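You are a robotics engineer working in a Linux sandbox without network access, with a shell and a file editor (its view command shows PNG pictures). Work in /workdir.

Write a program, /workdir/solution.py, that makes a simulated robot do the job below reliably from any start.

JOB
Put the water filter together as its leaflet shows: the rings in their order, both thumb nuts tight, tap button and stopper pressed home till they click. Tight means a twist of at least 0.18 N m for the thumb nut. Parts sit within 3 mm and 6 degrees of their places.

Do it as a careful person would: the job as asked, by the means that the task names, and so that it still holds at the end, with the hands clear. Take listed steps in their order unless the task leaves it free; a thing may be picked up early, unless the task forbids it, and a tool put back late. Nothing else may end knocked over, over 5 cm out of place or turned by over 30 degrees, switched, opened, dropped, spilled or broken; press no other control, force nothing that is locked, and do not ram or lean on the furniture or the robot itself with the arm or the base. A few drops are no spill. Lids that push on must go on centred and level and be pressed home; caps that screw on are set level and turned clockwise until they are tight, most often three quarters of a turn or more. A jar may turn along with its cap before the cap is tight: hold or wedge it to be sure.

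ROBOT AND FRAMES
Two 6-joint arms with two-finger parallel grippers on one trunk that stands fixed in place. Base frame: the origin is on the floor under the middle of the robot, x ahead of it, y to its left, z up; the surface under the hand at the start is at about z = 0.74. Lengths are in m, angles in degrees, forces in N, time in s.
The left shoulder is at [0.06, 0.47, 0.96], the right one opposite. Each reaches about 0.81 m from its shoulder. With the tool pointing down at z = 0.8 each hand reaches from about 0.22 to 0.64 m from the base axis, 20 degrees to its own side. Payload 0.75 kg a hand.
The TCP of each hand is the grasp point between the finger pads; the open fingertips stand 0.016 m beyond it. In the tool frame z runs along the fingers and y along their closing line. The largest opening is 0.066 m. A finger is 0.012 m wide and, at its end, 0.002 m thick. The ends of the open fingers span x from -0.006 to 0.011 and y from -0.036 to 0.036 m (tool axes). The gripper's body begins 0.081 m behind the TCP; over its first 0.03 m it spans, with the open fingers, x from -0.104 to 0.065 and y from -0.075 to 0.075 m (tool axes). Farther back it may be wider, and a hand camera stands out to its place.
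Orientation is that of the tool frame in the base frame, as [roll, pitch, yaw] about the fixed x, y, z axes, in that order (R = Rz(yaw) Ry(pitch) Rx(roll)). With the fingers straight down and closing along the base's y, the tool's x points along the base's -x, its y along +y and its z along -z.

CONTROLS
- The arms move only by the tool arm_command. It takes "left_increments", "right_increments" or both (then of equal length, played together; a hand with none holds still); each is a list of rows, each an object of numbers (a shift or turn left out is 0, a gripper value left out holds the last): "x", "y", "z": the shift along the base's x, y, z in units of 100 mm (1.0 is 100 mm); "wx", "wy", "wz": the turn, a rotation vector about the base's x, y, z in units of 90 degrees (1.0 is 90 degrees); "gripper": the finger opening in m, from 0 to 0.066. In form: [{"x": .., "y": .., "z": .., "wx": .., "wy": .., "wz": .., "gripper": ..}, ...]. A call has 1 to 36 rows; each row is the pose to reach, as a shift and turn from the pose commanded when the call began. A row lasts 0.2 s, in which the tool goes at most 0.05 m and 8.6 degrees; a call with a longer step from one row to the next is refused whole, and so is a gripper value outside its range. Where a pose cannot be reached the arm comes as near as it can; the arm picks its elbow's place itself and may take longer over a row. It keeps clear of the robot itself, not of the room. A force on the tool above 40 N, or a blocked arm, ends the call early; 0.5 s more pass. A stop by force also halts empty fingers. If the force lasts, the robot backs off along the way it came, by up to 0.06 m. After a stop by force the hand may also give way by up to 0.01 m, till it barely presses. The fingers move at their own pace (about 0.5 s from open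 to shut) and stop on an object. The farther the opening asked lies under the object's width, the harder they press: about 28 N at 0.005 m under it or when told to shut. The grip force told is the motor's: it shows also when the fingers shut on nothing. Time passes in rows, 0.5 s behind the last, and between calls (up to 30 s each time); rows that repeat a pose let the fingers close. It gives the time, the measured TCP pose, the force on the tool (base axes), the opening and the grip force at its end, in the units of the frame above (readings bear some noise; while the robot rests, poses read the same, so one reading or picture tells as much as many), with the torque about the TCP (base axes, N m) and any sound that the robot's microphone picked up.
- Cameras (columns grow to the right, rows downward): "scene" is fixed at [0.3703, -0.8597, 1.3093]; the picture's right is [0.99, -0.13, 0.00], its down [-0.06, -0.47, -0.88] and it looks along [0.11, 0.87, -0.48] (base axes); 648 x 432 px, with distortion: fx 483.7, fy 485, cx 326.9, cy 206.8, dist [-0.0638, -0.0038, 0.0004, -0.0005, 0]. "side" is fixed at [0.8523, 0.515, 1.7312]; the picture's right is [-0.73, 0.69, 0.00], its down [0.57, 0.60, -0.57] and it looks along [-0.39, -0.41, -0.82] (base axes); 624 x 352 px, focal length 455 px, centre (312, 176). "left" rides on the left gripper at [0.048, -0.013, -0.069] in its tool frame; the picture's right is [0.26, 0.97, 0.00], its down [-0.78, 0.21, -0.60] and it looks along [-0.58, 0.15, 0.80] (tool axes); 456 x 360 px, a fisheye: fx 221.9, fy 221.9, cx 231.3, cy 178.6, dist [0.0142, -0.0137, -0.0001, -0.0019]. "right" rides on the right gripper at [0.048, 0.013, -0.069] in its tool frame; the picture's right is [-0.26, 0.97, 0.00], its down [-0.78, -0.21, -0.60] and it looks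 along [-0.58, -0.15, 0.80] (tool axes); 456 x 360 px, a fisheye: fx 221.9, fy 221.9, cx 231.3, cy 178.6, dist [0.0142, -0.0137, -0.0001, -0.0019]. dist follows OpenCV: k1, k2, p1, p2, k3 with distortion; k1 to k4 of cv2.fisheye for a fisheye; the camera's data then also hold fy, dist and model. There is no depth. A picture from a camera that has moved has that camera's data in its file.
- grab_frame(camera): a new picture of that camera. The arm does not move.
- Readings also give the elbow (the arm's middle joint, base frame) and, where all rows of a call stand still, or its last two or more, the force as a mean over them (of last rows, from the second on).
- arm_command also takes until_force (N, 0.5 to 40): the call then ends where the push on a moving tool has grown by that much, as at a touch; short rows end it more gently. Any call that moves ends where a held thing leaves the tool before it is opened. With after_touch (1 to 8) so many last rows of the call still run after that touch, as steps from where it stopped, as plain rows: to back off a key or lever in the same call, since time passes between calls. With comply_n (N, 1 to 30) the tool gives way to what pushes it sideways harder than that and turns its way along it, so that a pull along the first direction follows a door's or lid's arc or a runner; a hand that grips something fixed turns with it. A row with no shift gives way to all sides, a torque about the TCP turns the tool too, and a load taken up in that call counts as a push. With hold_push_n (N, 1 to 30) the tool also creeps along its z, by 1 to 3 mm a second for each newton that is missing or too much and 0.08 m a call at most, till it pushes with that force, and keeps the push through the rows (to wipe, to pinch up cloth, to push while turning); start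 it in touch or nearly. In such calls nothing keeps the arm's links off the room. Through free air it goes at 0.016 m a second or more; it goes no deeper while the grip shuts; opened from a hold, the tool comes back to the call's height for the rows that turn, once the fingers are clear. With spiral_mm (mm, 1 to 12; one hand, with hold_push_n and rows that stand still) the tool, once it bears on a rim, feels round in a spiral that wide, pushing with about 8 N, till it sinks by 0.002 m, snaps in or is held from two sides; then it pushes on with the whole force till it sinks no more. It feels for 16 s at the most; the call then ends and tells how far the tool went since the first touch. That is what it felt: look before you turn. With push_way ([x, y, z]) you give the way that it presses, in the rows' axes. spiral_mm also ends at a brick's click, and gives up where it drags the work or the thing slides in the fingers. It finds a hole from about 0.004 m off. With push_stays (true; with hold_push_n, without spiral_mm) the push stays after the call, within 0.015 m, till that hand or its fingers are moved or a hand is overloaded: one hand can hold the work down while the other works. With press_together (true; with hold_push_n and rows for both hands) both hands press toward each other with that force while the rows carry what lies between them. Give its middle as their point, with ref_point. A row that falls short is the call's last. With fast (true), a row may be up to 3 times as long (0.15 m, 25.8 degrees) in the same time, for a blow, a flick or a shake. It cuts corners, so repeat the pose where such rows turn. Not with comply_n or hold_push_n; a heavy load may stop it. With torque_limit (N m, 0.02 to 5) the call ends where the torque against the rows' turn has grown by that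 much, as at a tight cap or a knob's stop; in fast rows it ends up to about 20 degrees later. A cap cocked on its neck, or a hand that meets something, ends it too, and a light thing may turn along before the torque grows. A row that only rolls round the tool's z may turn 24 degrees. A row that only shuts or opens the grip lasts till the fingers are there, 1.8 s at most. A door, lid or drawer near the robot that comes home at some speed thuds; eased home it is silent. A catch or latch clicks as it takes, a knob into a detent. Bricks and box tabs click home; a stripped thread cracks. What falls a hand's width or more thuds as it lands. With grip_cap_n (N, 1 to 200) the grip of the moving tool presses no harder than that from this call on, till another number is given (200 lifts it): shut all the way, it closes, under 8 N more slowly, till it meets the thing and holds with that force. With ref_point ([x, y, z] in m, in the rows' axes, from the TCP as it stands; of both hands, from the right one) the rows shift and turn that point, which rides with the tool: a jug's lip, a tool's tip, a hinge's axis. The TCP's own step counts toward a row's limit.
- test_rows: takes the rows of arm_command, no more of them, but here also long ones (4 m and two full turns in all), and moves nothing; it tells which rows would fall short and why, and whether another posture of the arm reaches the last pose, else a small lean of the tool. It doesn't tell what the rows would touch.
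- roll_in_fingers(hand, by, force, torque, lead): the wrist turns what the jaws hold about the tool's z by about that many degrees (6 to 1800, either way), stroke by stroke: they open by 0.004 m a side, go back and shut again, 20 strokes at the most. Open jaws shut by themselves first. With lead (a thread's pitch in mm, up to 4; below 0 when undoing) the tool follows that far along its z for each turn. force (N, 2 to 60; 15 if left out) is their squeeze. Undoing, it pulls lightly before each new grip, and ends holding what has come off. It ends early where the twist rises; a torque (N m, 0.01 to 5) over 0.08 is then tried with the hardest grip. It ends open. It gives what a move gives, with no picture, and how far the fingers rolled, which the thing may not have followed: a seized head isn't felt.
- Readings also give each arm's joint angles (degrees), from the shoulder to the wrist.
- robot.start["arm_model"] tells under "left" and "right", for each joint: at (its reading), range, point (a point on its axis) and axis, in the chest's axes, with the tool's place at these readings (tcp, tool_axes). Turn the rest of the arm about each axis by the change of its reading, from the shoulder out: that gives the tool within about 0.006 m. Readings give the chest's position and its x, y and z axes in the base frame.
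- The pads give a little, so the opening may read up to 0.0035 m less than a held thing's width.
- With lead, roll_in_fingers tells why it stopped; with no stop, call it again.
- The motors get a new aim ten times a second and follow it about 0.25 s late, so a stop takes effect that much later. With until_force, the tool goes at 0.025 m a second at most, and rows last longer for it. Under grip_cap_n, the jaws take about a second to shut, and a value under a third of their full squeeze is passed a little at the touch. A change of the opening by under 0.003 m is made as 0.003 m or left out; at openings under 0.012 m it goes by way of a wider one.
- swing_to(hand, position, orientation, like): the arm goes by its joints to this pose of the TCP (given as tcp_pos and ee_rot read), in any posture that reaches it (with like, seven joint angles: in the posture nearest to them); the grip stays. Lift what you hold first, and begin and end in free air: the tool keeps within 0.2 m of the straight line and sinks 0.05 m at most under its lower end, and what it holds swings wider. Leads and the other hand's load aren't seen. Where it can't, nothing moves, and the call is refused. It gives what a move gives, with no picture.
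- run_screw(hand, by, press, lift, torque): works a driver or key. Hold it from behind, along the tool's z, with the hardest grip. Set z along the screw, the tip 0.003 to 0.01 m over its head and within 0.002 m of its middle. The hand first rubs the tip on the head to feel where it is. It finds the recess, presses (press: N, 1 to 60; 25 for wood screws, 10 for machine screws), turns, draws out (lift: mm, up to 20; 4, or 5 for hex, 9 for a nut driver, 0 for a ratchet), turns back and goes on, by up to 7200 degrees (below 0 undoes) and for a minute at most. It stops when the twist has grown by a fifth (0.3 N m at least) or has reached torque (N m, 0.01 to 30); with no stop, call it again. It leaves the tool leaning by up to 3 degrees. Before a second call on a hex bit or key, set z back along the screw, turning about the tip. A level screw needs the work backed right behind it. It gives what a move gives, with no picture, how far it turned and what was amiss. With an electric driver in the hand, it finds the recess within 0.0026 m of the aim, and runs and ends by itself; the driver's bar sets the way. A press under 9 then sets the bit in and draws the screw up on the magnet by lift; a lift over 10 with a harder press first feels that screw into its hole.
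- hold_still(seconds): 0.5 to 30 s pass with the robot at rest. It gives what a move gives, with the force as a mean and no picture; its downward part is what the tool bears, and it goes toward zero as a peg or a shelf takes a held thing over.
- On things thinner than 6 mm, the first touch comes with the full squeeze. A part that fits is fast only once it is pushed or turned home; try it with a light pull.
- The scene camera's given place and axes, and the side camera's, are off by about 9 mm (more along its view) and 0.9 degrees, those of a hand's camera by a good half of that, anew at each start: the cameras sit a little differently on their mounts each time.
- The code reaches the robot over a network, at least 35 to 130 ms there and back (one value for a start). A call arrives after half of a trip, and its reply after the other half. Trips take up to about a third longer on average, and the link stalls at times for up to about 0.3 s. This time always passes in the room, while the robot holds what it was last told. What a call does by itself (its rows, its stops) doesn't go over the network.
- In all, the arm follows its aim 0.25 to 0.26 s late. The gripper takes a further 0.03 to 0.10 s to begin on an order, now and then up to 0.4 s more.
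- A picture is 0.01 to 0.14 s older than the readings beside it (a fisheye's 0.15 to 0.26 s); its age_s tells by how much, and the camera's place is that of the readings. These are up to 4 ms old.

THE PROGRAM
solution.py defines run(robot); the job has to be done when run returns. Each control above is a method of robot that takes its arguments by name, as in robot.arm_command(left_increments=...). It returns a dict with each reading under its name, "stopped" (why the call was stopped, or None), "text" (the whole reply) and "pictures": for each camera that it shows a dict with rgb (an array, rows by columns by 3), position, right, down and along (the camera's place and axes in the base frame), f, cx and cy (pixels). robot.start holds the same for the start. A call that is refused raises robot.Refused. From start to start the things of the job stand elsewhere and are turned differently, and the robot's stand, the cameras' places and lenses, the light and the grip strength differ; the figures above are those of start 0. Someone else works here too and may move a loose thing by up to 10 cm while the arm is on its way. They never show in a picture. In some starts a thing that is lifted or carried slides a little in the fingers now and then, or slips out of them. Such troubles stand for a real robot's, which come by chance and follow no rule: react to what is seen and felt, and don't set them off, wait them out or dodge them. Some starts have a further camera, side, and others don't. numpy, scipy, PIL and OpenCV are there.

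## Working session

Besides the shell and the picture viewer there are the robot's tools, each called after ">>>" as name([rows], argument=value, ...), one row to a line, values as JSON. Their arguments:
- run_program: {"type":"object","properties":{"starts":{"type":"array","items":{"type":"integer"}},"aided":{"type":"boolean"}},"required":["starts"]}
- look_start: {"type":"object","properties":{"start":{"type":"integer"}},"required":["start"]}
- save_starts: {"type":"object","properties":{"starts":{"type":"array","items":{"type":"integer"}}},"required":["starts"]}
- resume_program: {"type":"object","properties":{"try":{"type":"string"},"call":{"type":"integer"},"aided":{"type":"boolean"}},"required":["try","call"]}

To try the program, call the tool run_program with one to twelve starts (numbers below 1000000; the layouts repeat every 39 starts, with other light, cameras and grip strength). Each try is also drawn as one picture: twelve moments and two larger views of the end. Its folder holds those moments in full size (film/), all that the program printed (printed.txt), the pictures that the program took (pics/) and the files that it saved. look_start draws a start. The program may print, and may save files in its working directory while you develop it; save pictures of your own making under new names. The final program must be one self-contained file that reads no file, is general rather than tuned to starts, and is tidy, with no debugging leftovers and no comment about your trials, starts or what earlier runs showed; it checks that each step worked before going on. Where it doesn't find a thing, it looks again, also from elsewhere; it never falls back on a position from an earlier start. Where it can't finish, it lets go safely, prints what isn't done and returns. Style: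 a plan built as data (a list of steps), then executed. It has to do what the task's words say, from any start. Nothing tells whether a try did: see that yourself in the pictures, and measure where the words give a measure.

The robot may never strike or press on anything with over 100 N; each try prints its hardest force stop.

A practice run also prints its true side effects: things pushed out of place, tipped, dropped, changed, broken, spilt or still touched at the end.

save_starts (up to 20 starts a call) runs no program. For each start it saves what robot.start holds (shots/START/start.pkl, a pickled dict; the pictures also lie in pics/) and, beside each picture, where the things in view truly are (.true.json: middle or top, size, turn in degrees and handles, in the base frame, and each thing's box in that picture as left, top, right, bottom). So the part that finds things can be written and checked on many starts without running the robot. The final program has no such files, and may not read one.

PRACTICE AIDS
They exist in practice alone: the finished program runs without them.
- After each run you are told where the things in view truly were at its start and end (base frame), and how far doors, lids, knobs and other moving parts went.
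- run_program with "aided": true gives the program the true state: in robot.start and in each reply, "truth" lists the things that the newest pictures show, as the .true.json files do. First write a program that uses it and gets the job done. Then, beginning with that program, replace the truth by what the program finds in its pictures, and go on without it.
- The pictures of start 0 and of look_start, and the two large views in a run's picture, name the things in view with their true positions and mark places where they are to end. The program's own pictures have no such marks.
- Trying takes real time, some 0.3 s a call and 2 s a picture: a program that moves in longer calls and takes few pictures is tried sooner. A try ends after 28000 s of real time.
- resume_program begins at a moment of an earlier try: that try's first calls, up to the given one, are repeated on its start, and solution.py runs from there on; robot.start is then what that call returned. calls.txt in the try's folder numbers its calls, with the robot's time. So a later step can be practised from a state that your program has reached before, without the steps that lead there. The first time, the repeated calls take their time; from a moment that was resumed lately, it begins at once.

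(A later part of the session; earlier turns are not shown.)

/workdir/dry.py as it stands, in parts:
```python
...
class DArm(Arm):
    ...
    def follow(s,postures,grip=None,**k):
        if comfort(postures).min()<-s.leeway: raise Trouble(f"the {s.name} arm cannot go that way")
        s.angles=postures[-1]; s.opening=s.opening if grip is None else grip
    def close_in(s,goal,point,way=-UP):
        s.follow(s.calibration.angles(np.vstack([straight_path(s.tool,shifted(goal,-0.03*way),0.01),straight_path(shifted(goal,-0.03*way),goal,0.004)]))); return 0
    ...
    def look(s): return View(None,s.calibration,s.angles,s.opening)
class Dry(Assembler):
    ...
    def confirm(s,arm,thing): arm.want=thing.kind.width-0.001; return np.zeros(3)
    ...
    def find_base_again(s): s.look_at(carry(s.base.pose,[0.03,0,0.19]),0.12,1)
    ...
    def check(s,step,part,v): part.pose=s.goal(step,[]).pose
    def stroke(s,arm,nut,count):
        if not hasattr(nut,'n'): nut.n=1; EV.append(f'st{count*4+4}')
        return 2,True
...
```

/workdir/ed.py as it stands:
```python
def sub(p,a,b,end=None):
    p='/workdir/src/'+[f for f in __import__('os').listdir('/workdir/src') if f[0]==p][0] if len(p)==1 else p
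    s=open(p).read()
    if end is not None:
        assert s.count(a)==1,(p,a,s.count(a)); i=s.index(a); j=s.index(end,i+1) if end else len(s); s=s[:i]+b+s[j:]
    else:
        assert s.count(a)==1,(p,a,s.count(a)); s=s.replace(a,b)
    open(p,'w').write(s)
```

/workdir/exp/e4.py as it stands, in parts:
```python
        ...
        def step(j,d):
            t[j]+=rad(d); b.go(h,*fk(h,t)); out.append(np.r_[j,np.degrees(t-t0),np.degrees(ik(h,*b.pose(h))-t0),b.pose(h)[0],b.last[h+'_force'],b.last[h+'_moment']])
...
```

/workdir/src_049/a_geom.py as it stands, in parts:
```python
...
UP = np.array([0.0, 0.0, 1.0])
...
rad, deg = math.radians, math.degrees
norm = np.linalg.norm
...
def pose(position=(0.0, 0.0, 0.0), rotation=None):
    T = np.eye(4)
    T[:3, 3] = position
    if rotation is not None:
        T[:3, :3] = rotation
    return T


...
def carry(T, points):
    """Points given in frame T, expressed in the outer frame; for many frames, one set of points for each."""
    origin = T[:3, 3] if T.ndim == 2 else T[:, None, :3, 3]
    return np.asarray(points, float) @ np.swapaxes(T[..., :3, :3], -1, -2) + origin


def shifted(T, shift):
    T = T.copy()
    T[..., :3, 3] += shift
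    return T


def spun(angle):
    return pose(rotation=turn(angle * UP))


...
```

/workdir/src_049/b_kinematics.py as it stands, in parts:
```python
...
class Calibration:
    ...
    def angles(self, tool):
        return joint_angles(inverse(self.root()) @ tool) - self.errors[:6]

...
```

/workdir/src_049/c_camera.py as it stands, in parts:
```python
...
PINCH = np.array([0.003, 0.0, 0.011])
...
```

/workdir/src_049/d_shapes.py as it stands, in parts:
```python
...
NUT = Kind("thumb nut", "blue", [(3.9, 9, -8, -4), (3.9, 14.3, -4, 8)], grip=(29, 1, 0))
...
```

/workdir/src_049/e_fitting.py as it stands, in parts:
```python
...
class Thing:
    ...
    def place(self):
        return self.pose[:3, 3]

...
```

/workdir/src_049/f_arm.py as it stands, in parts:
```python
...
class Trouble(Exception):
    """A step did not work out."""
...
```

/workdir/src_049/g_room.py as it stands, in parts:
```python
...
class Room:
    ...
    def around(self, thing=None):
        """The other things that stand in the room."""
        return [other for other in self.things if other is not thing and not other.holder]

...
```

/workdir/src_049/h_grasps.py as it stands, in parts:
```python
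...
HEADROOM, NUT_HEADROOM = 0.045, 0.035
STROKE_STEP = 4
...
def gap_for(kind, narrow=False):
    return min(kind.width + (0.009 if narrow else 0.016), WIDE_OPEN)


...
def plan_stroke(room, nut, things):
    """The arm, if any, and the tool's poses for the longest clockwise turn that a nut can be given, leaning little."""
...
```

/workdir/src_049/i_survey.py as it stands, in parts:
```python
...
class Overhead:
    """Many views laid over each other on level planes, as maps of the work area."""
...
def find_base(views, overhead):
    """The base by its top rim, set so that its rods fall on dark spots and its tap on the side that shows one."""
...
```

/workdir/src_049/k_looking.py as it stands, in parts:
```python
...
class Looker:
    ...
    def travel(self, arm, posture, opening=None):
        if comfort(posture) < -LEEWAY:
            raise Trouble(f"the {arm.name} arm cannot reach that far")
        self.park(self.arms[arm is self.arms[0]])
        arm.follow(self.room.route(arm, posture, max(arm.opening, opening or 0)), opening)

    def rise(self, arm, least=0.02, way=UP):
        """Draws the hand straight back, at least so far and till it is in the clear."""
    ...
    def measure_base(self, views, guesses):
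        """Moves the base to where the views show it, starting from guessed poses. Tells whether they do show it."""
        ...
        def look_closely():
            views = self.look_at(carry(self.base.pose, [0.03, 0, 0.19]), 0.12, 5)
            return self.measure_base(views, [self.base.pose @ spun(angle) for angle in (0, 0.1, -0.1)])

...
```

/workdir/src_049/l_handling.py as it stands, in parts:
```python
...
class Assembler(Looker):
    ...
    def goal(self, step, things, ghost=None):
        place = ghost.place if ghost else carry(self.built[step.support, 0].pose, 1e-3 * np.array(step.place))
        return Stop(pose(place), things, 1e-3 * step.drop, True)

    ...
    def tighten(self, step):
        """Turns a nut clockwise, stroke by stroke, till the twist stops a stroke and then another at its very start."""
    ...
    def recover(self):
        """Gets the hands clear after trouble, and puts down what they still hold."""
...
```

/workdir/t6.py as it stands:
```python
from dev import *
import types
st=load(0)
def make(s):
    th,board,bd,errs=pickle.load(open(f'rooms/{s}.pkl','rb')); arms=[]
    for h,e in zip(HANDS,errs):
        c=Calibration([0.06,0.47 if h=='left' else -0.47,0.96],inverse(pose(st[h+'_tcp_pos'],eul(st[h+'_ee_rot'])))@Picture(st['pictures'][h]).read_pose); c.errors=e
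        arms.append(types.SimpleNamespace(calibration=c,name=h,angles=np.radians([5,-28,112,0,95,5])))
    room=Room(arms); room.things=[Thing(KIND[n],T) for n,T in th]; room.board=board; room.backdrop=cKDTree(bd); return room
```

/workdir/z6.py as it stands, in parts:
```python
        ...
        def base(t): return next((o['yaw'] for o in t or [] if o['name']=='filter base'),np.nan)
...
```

```bash
cd /workdir; grep -n "stroke\|!!\|XX\|measure_base" runs/044_start88/out.txt | cut -c1-170 | sed -n 1,60p; grep -n "stroke\|!! \|XX\|measure_base" runs/046_start200/out.txt | cut -c1-150 | tail -50
```

```text
22:  !! 132 snap None
158:    !! 565 None stopped in row 7 (right hand): the held thing left the tool; the commanded pose is now the measured one
159:    XX pick Stopped the right arm was stopped: stopped in row 7 (right hand): the held thing left the tool; the commanded pose is now the measured one
162:  =measure_base  True [444.2  58.9] -176.9 a0.54 
227:  =plan_stroke left  128deg lean24 
229:  =stroke   31/31 [446.2  19.3 972. ] a0.74 off[-0.   0.3 -0.5] M0.15 true[0.446, 0.012, 0.971] yaw148.0 
230:  =stroke   31/31 [445.6  19.7 971.9] a0.79 off[ 0.9 -1.1 -1.8] M0.11 true[0.445, 0.012, 0.971] yaw25.0 
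231:  =stroke   31/31 [445.8  19.6 971.3] a0.80 off[1.5 0.3 1.5] M0.18 true[0.445, 0.012, 0.971] yaw-92.0 
232:  =stroke   31/31 [445.5  19.7 971. ] a0.78 off[0.4 0.1 3.3] M0.18 true[0.445, 0.013, 0.97] yaw142.0 
233:  =stroke   31/31 [445.6  19.6 970.6] a0.80 off[ 1.2 -0.9 -0. ] M0.21 true[0.445, 0.013, 0.97] yaw18.0 
234:  =stroke   31/31 [445.8  19.6 970. ] a0.82 off[-0.5  0.8 -2.9] M0.24 true[0.445, 0.013, 0.969] yaw-103.0 
235:  =stroke   31/31 [445.5  19.7 969.4] a0.81 off[1.  0.5 1.6] M0.21 true[0.445, 0.013, 0.969] yaw134.0 
236:  =stroke   31/31 [445.2  18.9 969.7] a0.81 off[0.9 0.8 1.3] M0.2 true[0.445, 0.012, 0.968] yaw7.0 
237:  =stroke   31/31 [444.5  19.2 969.6] a0.81 off[2.1 0.8 1.1] M0.13 true[0.445, 0.013, 0.968] yaw-118.0 
238:  =stroke   31/31 [445.1  19.7 968.6] a0.81 off[1.8 1.8 3.1] M0.12 true[0.445, 0.013, 0.968] yaw121.0 
239:  =stroke   31/31 [445.2  19.9 968. ] a0.81 off[ 1.2 -0.   1.2] M0.22 true[0.445, 0.013, 0.967] yaw-1.0 
240:  =stroke   31/31 [444.6  19.6 967.8] a0.78 off[ 0.7 -0.1  2.3] M0.21 true[0.445, 0.013, 0.967] yaw-128.0 
241:  =stroke   31/31 [445.5  19.9 966.8] a0.75 off[1.  0.2 2.4] M0.06 true[0.445, 0.013, 0.966] yaw108.0 
242:  =stroke   31/31 [445.2  19.9 966.7] a0.75 off[ 0.8 -0.4  1.9] M0.14 true[0.445, 0.013, 0.966] yaw-14.0 
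243:  =stroke   31/31 [444.3  19.6 966.6] a0.72 off[ 1.6 -1.4 -2.9] M0.1 true[0.445, 0.013, 0.965] yaw-136.0 
244:  =stroke   31/31 [444.9  19.6 965.7] a0.75 off[1.2 1.1 2.3] M0.22 true[0.445, 0.013, 0.965] yaw96.0 
245:  =stroke   31/31 [444.5  19.6 965.4] a0.76 off[ 1.  -0.3  1.5] M0.12 true[0.445, 0.013, 0.965] yaw-28.0 
246:  =stroke   31/31 [444.7  19.7 964.7] a0.77 off[1.5 0.2 1. ] M0.32 true[0.445, 0.013, 0.964] yaw-149.0 
247:  !! 910 None stopped in row 5 (left hand): the torque grew by the amount asked; the commanded pose is now the measured one
248:  =stroke   3/31 [444.4  19.3 965. ] a0.76 off[0.3 2.7 2. ] M-0.22 true[0.444, 0.013, 0.964] yaw90.0 
249:  !! 915 None stopped in row 4 (left hand): the torque grew by the amount asked; the commanded pose is now the measured one
250:  =stroke   2/31 [444.1  19.2 964.7] a0.71 off[-0.   0.7 -0.3] M-0.4 true[0.444, 0.012, 0.964] yaw75.0 
252:    =measure_base  True [443.3  59.1] -176.4 a0.44 
255:  =plan_stroke left  240deg lean0 
257:  =stroke   59/59 [440.1  97.5 973.1] a0.76 off[-0.5  0.8  2.9] M0.11 true[0.441, 0.091, 0.972] yaw110.0 
258:  =stroke   59/59 [439.4  98.  971.8] a0.76 off[0.7 1.  5.6] M0.13 true[0.44, 0.091, 0.971] yaw-128.0 
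259:  =stroke   59/59 [438.4  99.6 970.6] a0.77 off[-0.3  1.1  7.6] M0.14 true[0.439, 0.093, 0.97] yaw-2.0 
260:  =stroke   59/59 [437.2 100.2 970.1] a0.77 off[1.3 1.3 6.7] M0.12 true[0.438, 0.093, 0.969] yaw124.0 
261:  =stroke   59/59 [437.1 101.  968.3] a0.76 off[0.8 0.2 7.6] M0.08 true[0.438, 0.094, 0.968] yaw-111.0 
262:  =stroke   59/59 [437.  101.4 967.1] a0.76 off[-0.   0.3  7.2] M0.08 true[0.438, 0.094, 0.967] yaw12.0 
263:  =stroke   59/59 [437.  101.7 966. ] a0.74 off[0.7 0.3 6.1] M0.07 true[0.438, 0.094, 0.967] yaw133.0 
264:  =stroke   59/59 [436.4 101.  967.1] a0.75 off[-0.4  1.1  1.7] M-0.01 true[0.437, 0.094, 0.966] yaw-96.0 
265:  =stroke   59/59 [436.3 100.9 965.9] a0.75 off[0.8 1.3 4.7] M0.11 true[0.437, 0.094, 0.965] yaw31.0 
266:  =stroke   59/59 [435.6 101.8 965.4] a0.77 off[10.1  8.5  2.8] M0.18 true[0.437, 0.095, 0.964] yaw155.0 
267:  XX stroke Trouble the fingers missed the thumb nut
270:  =measure_base  False [443.3  59.1] -176.4 a0.21 
271:  =measure_base  True [435.4  65.1] -175.5 a0.48 
272:  =measure_base  True [435.2  65.7] -175.3 a0.42 
274:  =plan_stroke left  240deg lean0 
276:  !! 1140 None stopped in row 3 (left hand): the torque grew by the amount asked; the commanded pose is now the measured one
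277:  =stroke   0/59 [431.5 105.2 963.7] a0.72 off[1.6 1.4 2.2] M-0.2 true[0.432, 0.097, 0.964] yaw17.0 
278:  !! 1145 None stopped in row 3 (left hand): the torque grew by the amount asked; the commanded pose is now the measured one
279:  =stroke   0/59 [431.7 104.5 964.1] a0.72 off[-0.7  1.  -0.2] M-0.24 true[0.432, 0.097, 0.964] yaw17.0 
305:    =measure_base  True [435.1  65.4] -175.2 a0.52 
331:  !! 1313 snap None
289:  =stroke   18/18 [580.9   0.8 970.8] a0.61 off[ 1.6 -3.   2.2] M0.21  
290:  =stroke   18/18 [583.    0.9 969.9] a0.19 off[-3.8  0.1  3.6] M0.29  
291:  =stroke   18/18 [583.2   1.2 969.4] a0.70 off[-2.6 -1.7  2.1] M0.06  
292:  =stroke   18/18 [583.7   1.2 969.2] a0.61 off[-2.7 -1.7  1.9] M0.32  
293:  =stroke   18/18 [583.8   2.3 968.9] a0.64 off[-2.2 -2.8  0.7] M0.24  
294:  =stroke   18/18 [583.2   2.9 968.7] a0.69 off[-0.7 -2.4  1.8] M0.24  
295:  =stroke   18/18 [584.4   4.3 968.2] a0.47 off[-1.5 -4.2  7.5] M0.19  
296:  =stroke   18/18 [581.    5.2 969.1] a0.63 off[ 0.4 -3.1  2. ] M0.22  
297:  =stroke   18/18 [580.9   5.7 969. ] a0.61 off[ 0.5  1.2 -2.5] M0.11  
298:  =stroke   18/18 [583.5   5.4 967.5] a0.16 off[-0.8  0.   3.5] M0.17  
299:  =stroke   18/18 [584.3   6.8 967.5] a0.64 off[-3.7 -0.9  2. ] M0.25  
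300:  =stroke   18/18 [584.3   8.5 967. ] a0.43 off[-3.6 -4.2  1.7] M0.22  
301:  =stroke   18/18 [583.5   8.9 966.9] a0.64 off[-1.9 -2.7  2.2] M0.27  
302:  =stroke   18/18 [581.3   9.8 967.6] a0.61 off[ 0.9 -1.3  0.8] M0.2  
303:  =stroke   18/18 [580.7   9.8 967.6] a0.60 off[ 0.4 -1.1  0.6] M0.24  
304:  =stroke   18/18 [584.2   9.8 965.9] a0.19 off[-2.7  0.2  0.8] M0.26  
305:  !! 1176 None stopped in row 20 (left hand): the torque grew by the amount asked; the commanded pose is now the measured one
306:  =stroke   17/18 [583.4  10.6 966.1] a0.67 off[-3.2 -1.7  1.3] M0.12  
307:  =stroke   18/18 [583.6  11.8 966. ] a0.64 off[-0.6 -3.5  0.2] M0.25  
308:  =stroke   18/18 [583.3  12.3 965.6] a0.62 off[ 0.1 -3.4  1.4] M0.16  
309:  =stroke   18/18 [582.6  12.5 965.6] a0.69 off[-1.5 -2.5 -1.4] M0.2  
310:  =stroke   18/18 [582.7  12.9 965.2] a0.71 off[-1.3 -1.6  0.8] M0.2  
311:  =stroke   18/18 [582.3  13.3 965.1] a0.65 off[-1.2 -2.7  0.3] M0.24  
312:  =stroke   18/18 [583.   13.6 964.6] a0.66 off[-2.1 -0.5  0.4] M0.24  
313:  !! 1218 None stopped in row 10 (left hand): the torque grew by the amount asked; the commanded pose is now the measured one
314:  =stroke   8/18 [583.4  13.8 964.3] a0.61 off[ 0.5 -0.9  2.7] M-0.1  
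315:  =stroke   18/18 [582.3  14.6 964.5] a0.73 off[-0.2 -3.1 -0.4] M0.28  
316:  =stroke   18/18 [582.6  15.8 964.2] a0.68 off[-2.  -0.2  0.5] M0.27  
317:  =stroke   18/18 [581.5  16.6 964.8] a0.57 off[-0.7 -0.1  0.5] M0.32  
318:  =stroke   18/18 [583.2  17.1 963.5] a0.16 off[-2.7  0.2  0.8] M0.29  
319:  =stroke   18/18 [584.8  17.3 962.9] a0.37 off[-2.3 -1.2  1.4] M0.22  
320:  !! 1253 None stopped in row 20 (left hand): the torque grew by the amount asked; the commanded pose is now the measured one
321:  =stroke   17/18 [583.2  18.1 962.8] a0.45 off[-3.  -4.4  1.5] M0.21  
322:  XX tighten Trouble the thumb nut does not turn tight
325:  =measure_base  False [578.4 -40.6] 178.3 a0.13 
326:  =measure_base  True [586.1 -20.6] -175.4 a0.42 
327:  =measure_base  True [586.4 -20.7] -169.6 a0.30 
329:  XX plan_stroke Trouble there is no room to turn the thumb nut
332:  =measure_base  True [586.8 -20.9] -169.8 a0.47 
334:  XX plan_stroke Trouble there is no room to turn the thumb nut
337:  =measure_base  True [586.6 -20.6] -169.6 a0.50 
339:  XX plan_stroke Trouble there is no room to turn the thumb nut
342:  =measure_base  True [586.6 -20.9] -169.6 a0.49 
344:  XX plan_stroke Trouble there is no room to turn the thumb nut
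347:  =measure_base  True [586.3 -20.7] -170.1 a0.50 
349:  XX plan_stroke Trouble there is no room to turn the thumb nut
352:  =measure_base  True [586.4 -20.5] -170.0 a0.49 
354:  XX plan_stroke Trouble there is no room to turn the thumb nut
357:  =measure_base  True [586.5 -20.6] -169.9 a0.49 
359:  XX plan_stroke Trouble there is no room to turn the thumb nut
```

```bash
cd /workdir; cat > edit1.py <<'E'
from ed import sub
sub('k', '''            found = find_base(views, Overhead(views)).pose
            if not (self.measure_base(views, [found, pose(found[:3, 3], self.base.pose[:3, :3])]) and look_closely()):
''', '''            found = find_base(views, Overhead(views)).pose
            turned = [pose(found[:3, 3], self.base.pose[:3, :3]) @ spun(rad(angle)) for angle in range(-90, 91, 15)]
            if not (self.measure_base(views, [found, *turned]) and look_closely()):
''')
sub('l', '''    def tighten(self, step):''', '''    def tighten(self, step):
        """Turns a nut clockwise, stroke by stroke, till the twist stops a stroke and then another at its very start.

        Once the nut may be tight the strokes are kept short, so that the base cannot turn far along with it."""
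        nut, home = self.built[step.slot], self.goal(step, []).pose[:3, 3]
        planned = np.r_[home[:2], nut.place[2]]
        nut.pose = pose(planned)
        arm, tools = plan_stroke(self.room, nut, self.room.around(nut))
        if arm is None:
            raise Trouble("there is no room to turn the thumb nut")
        at = middle = len(tools) // 2
        self.travel(arm, arm.calibration.angles(shifted(tools[at], NUT_HEADROOM * UP)), gap_for(NUT, True))
        if arm.close_in(shifted(tools[at], self.confirm(arm, nut) * [1, 1, 0]), PINCH) > 0.005:
            raise Trouble("something is in the way to the thumb nut")
        stalls, strokes, short_strokes, dragged = 0, 0, 3 * (nut.place[2] - home[2] < 0.003), False
        while stalls < 2 and not dragged:
            if strokes > 12 + 10 * 360 / (len(tools) * STROKE_STEP) or norm(nut.place - home) > 0.02:
                raise Trouble("the thumb nut does not turn tight")
            arm.follow(arm.calibration.angles(shifted(tools[:at + 1:2][::-1], nut.place - planned)))
            at, stalled = self.stroke(arm, nut, len(tools[1:10] if short_strokes > 0 else tools[1:]))
            # Only a twist far above tight turns the pressed-down base along, and that carries the hand aside.
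            dragged = norm((carry(arm.tool, PINCH) - nut.place)[:2]) > 0.006
            stalls = stalls + 1 if dragged or stalled and at < 8 else int(stalled)
            strokes, short_strokes = strokes + 1, 4 if stalled else short_strokes - 1
        if not dragged:
            arm.follow(arm.calibration.angles(shifted(tools[min(at, middle):middle + 1], nut.place - planned)))
        self.rise(arm, HEADROOM)
        if stalls < 2:
            raise Trouble("the base moved before the thumb nut was felt to be tight")
        views = [] if dragged else [arm.look()]
        if dragged or norm((nut.place - planned)[:2]) > 0.0015:
            self.find_base_again()
        self.check(step, nut, views)

''', '''    def recover(self):''')
E
python edit1.py; diff -r src_049 src; cat mk.sh par.sh; sed -n 1,80p dry.py
```

```text
diff -r src_049/k_looking.py src/k_looking.py
204c204,205
<             if not (self.measure_base(views, [found, pose(found[:3, 3], self.base.pose[:3, :3])]) and look_closely()):
---
>             turned = [pose(found[:3, 3], self.base.pose[:3, :3]) @ spun(rad(angle)) for angle in range(-90, 91, 15)]
>             if not (self.measure_base(views, [found, *turned]) and look_closely()):
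diff -r src_049/l_handling.py src/l_handling.py
358c358,360
<         """Turns a nut clockwise, stroke by stroke, till the twist stops a stroke and then another at its very start."""
---
>         """Turns a nut clockwise, stroke by stroke, till the twist stops a stroke and then another at its very start.
> 
>         Once the nut may be tight the strokes are kept short, so that the base cannot turn far along with it."""
369,371c371,373
<         stalls = strokes = 0
<         while stalls < 2:
<             if strokes * len(tools) * STROKE_STEP > 12 * 360 or norm(nut.place - home) > 0.02:
---
>         stalls, strokes, short_strokes, dragged = 0, 0, 3 * (nut.place[2] - home[2] < 0.003), False
>         while stalls < 2 and not dragged:
>             if strokes > 12 + 10 * 360 / (len(tools) * STROKE_STEP) or norm(nut.place - home) > 0.02:
374,376c376,382
<             at, stalled = self.stroke(arm, nut, len(tools) - 1)
<             stalls, strokes = stalled * (stalls + 1 if at < 10 else 1), strokes + 1
<         arm.follow(arm.calibration.angles(shifted(tools[min(at, middle):middle + 1], nut.place - planned)))
---
>             at, stalled = self.stroke(arm, nut, len(tools[1:10] if short_strokes > 0 else tools[1:]))
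>             # Only a twist far above tight turns the pressed-down base along, and that carries the hand aside.
>             dragged = norm((carry(arm.tool, PINCH) - nut.place)[:2]) > 0.006
>             stalls = stalls + 1 if dragged or stalled and at < 8 else int(stalled)
>             strokes, short_strokes = strokes + 1, 4 if stalled else short_strokes - 1
>         if not dragged:
>             arm.follow(arm.calibration.angles(shifted(tools[min(at, middle):middle + 1], nut.place - planned)))
378,379c384,387
<         view = arm.look()
<         if norm((nut.place - planned)[:2]) > 0.0015:
---
>         if stalls < 2:
>             raise Trouble("the base moved before the thumb nut was felt to be tight")
>         views = [] if dragged else [arm.look()]
>         if dragged or norm((nut.place - planned)[:2]) > 0.0015:
381c389
<         self.check(step, nut, [view])
---
>         self.check(step, nut, views)
#!/bin/bash
cd /workdir; cat src/*.py exp/log.py "$@" > solution.py; python -m py_compile solution.py
#!/bin/bash
# usage: par.sh script.py args...   (splits args over two processes)
export OMP_NUM_THREADS=1 OPENBLAS_NUM_THREADS=1; S=$1; shift; A=(); B=(); i=0
for x in "$@"; do if [ $((i%2)) = 0 ]; then A+=($x); else B+=($x); fi; i=$((i+1)); done
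python $S "${A[@]}" > /tmp/o1 2>&1 & python $S "${B[@]}" > /tmp/o2 2>&1; wait; cat /tmp/o1 /tmp/o2
from t6 import *
import io, contextlib
LAY=pickle.load(open('layouts.pkl','rb')); ROOMS=sorted(int(f[6:-4]) for f in glob.glob('rooms/*.pkl'))
far=lambda p: math.hypot(p[0]-0.06,abs(p[1])-0.47)
run.__globals__["ATTEMPTS"]=3
def synth(seed):
    r=np.random.default_rng(seed); n=r.choice(ROOMS); room=make(n); B=room.board
    def rel(m): return [(KIND[k],inverse(LAY[m]['board'])@p) for k,p,_,_ in LAY[m]['things']]
    def some(kind,side):
        c=sorted([p for k,p in rel(r.integers(39)) if k is kind],key=lambda p:p[1,3]); p=B@c[side]
        return Thing(kind,shifted(p,np.r_[r.normal(0,0.004,2),0]))
    room.things=[]
    for kind in (BASE,TANK,LID)+tuple(k for k in KINDS if k not in (BASE,TANK,LID)):
        for side in range(kind.count):
            for tries in range(500):
                t=some(kind,side)
                if kind is BASE and r.random()<0.15: t.pose=t.pose@spun(math.pi/2*r.integers(1,4))
                P=carry(t.pose,kind.rims[:,:3])
                if t.place[0]>0.205 and far(t.place)<0.728 and (kind is not BASE or far(carry(t.pose,[0.116,0,0]))<0.715) and P[:,0].max()<0.73 and room.backdrop.query(P[:,:2])[0].min()>0.01 and abs(room.ground_distance(P).min())<0.004 and all(norm(o.place[:2]-t.place[:2])>o.kind.radius+kind.radius+0.008 and o.kind.distance(carry(inverse(o.pose),P)).min()>0.01 for o in room.things): break
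            else: return synth(seed+100000)
            room.things.append(t)
    return room,n
EV=[]
class DArm(Arm):
    def __init__(s,a): s.name,s.calibration=a.name,a.calibration; s.angles=REST*MIRROR[a.name]; s.opening=WIDE_OPEN; s.held=None; s.clicked=True; s.reply={}; s.want=0
    def follow(s,postures,grip=None,**k):
        if comfort(postures).min()<-s.leeway: raise Trouble(f"the {s.name} arm cannot go that way")
        s.angles=postures[-1]; s.opening=s.opening if grip is None else grip
    def close_in(s,goal,point,way=-UP):
        s.follow(s.calibration.angles(np.vstack([straight_path(s.tool,shifted(goal,-0.03*way),0.01),straight_path(shifted(goal,-0.03*way),goal,0.004)]))); return 0
    def lower(s,h):
        if s.held: h=max(h,s.tool[2,3]-max(ROOM.ground_distance(carry(s.tool@s.held.pose,s.held.kind.rims[:,:3])).min(),0))
        s.go_straight(shifted(s.tool,(h-s.tool[2,3])*UP)); return 0
    def relax(s): pass
    def set_grip(s,o): s.opening=o or s.want
    def look(s): return View(None,s.calibration,s.angles,s.opening)
class Dry(Assembler):
    def __init__(s,robot):
        s.room=ROOM; s.arms=ROOM.arms=[DArm(a) for a in ROOM.arms]; s.built={(BASE,0):ROOM.things[0]}; s.last_seen=[]
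    def survey(s): pass
    def search(s,*a): pass
    def search_on_things(s,*a): pass
    def clicked(s): return True
    def confirm(s,arm,thing): arm.want=thing.kind.width-0.001; return np.zeros(3)
    def see_in_hand(s,arm,view): pass
    def see_nut(s,arm,nut): pass
    def base_stands(s,v): return True
    def find_base_again(s): s.look_at(carry(s.base.pose,[0.03,0,0.19]),0.12,1)
    def inspect(s,t):
        if t not in ROOM.things: return None
        n=len(s.look_at(t.place+t.kind.top*UP,0.035+t.kind.radius))
        if n<2: EV.append(f'views{n}:{t.kind.name[:6]}')
        t.doubted=False; return t
    def check(s,step,part,v): part.pose=s.goal(step,[]).pose
    def stroke(s,arm,nut,count):
        if not hasattr(nut,'n'): nut.n=1; EV.append(f'st{count*4+4}')
        return 2,True
    def pick(s,t,m):
        if m.cost>5: EV.append(f'c{m.cost:.0f}:{t.kind.name[:6]}')
        super().pick(t,m)
    def set_down(s,a,st): EV.append('S'+a.held.kind.name[:4]); return super().set_down(a,st)
    def draw_base(s): EV.append('D'); super().draw_base()
_T=Trouble.__init__
def _t(s,m): EV.append('X('+m.replace('the ','')+')'); _T(s,m)
Trouble.__init__=_t
if __name__=='__main__':
    run.__globals__["Assembler"]=Dry
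    for s in sys.argv[1:]:
        ROOM,n=synth(int(s)); EV.clear(); t0=time.time(); b=ROOM.things[0].pose; head=f"{s} L{n} base{b[:2,3].round(2)}{deg(math.atan2(b[1,0],b[0,0])):.0f}"
        o=io.StringIO()
        with contextlib.redirect_stdout(o): run(types.SimpleNamespace(Refused=KeyboardInterrupt))
        o=o.getvalue().strip(); print(head,'OK' if o=='The filter is put together.' else 'FAIL '+o[:90],' '.join(EV[:24]),f'{time.time()-t0:.0f}s',flush=True)
```

```bash
cd /workdir; timeout 400 ./par.sh dry.py 3 4; ./mk.sh; awk 'length>120' src/*.py | wc -l
```

```text
3 L30 base[0.54 0.01]179 OK st104 st112 31s
4 L28 base[ 0.47 -0.04]-3 FAIL Stopped, because the tap button could not be gripped as its place asks. Not done: fit the  D Ssand X(tap is out of reach) D X(tap is out of reach) D X(tap is out of reach) Suppe Stap  Stap  Stap  Stap  Stap  Stap  Stap  X(tap button could not be gripped as its place asks) Stap  Stap  Stap  Stap  Stap  Stap  X(tap button could not be gripped as its place asks) Stap  248s
0
```

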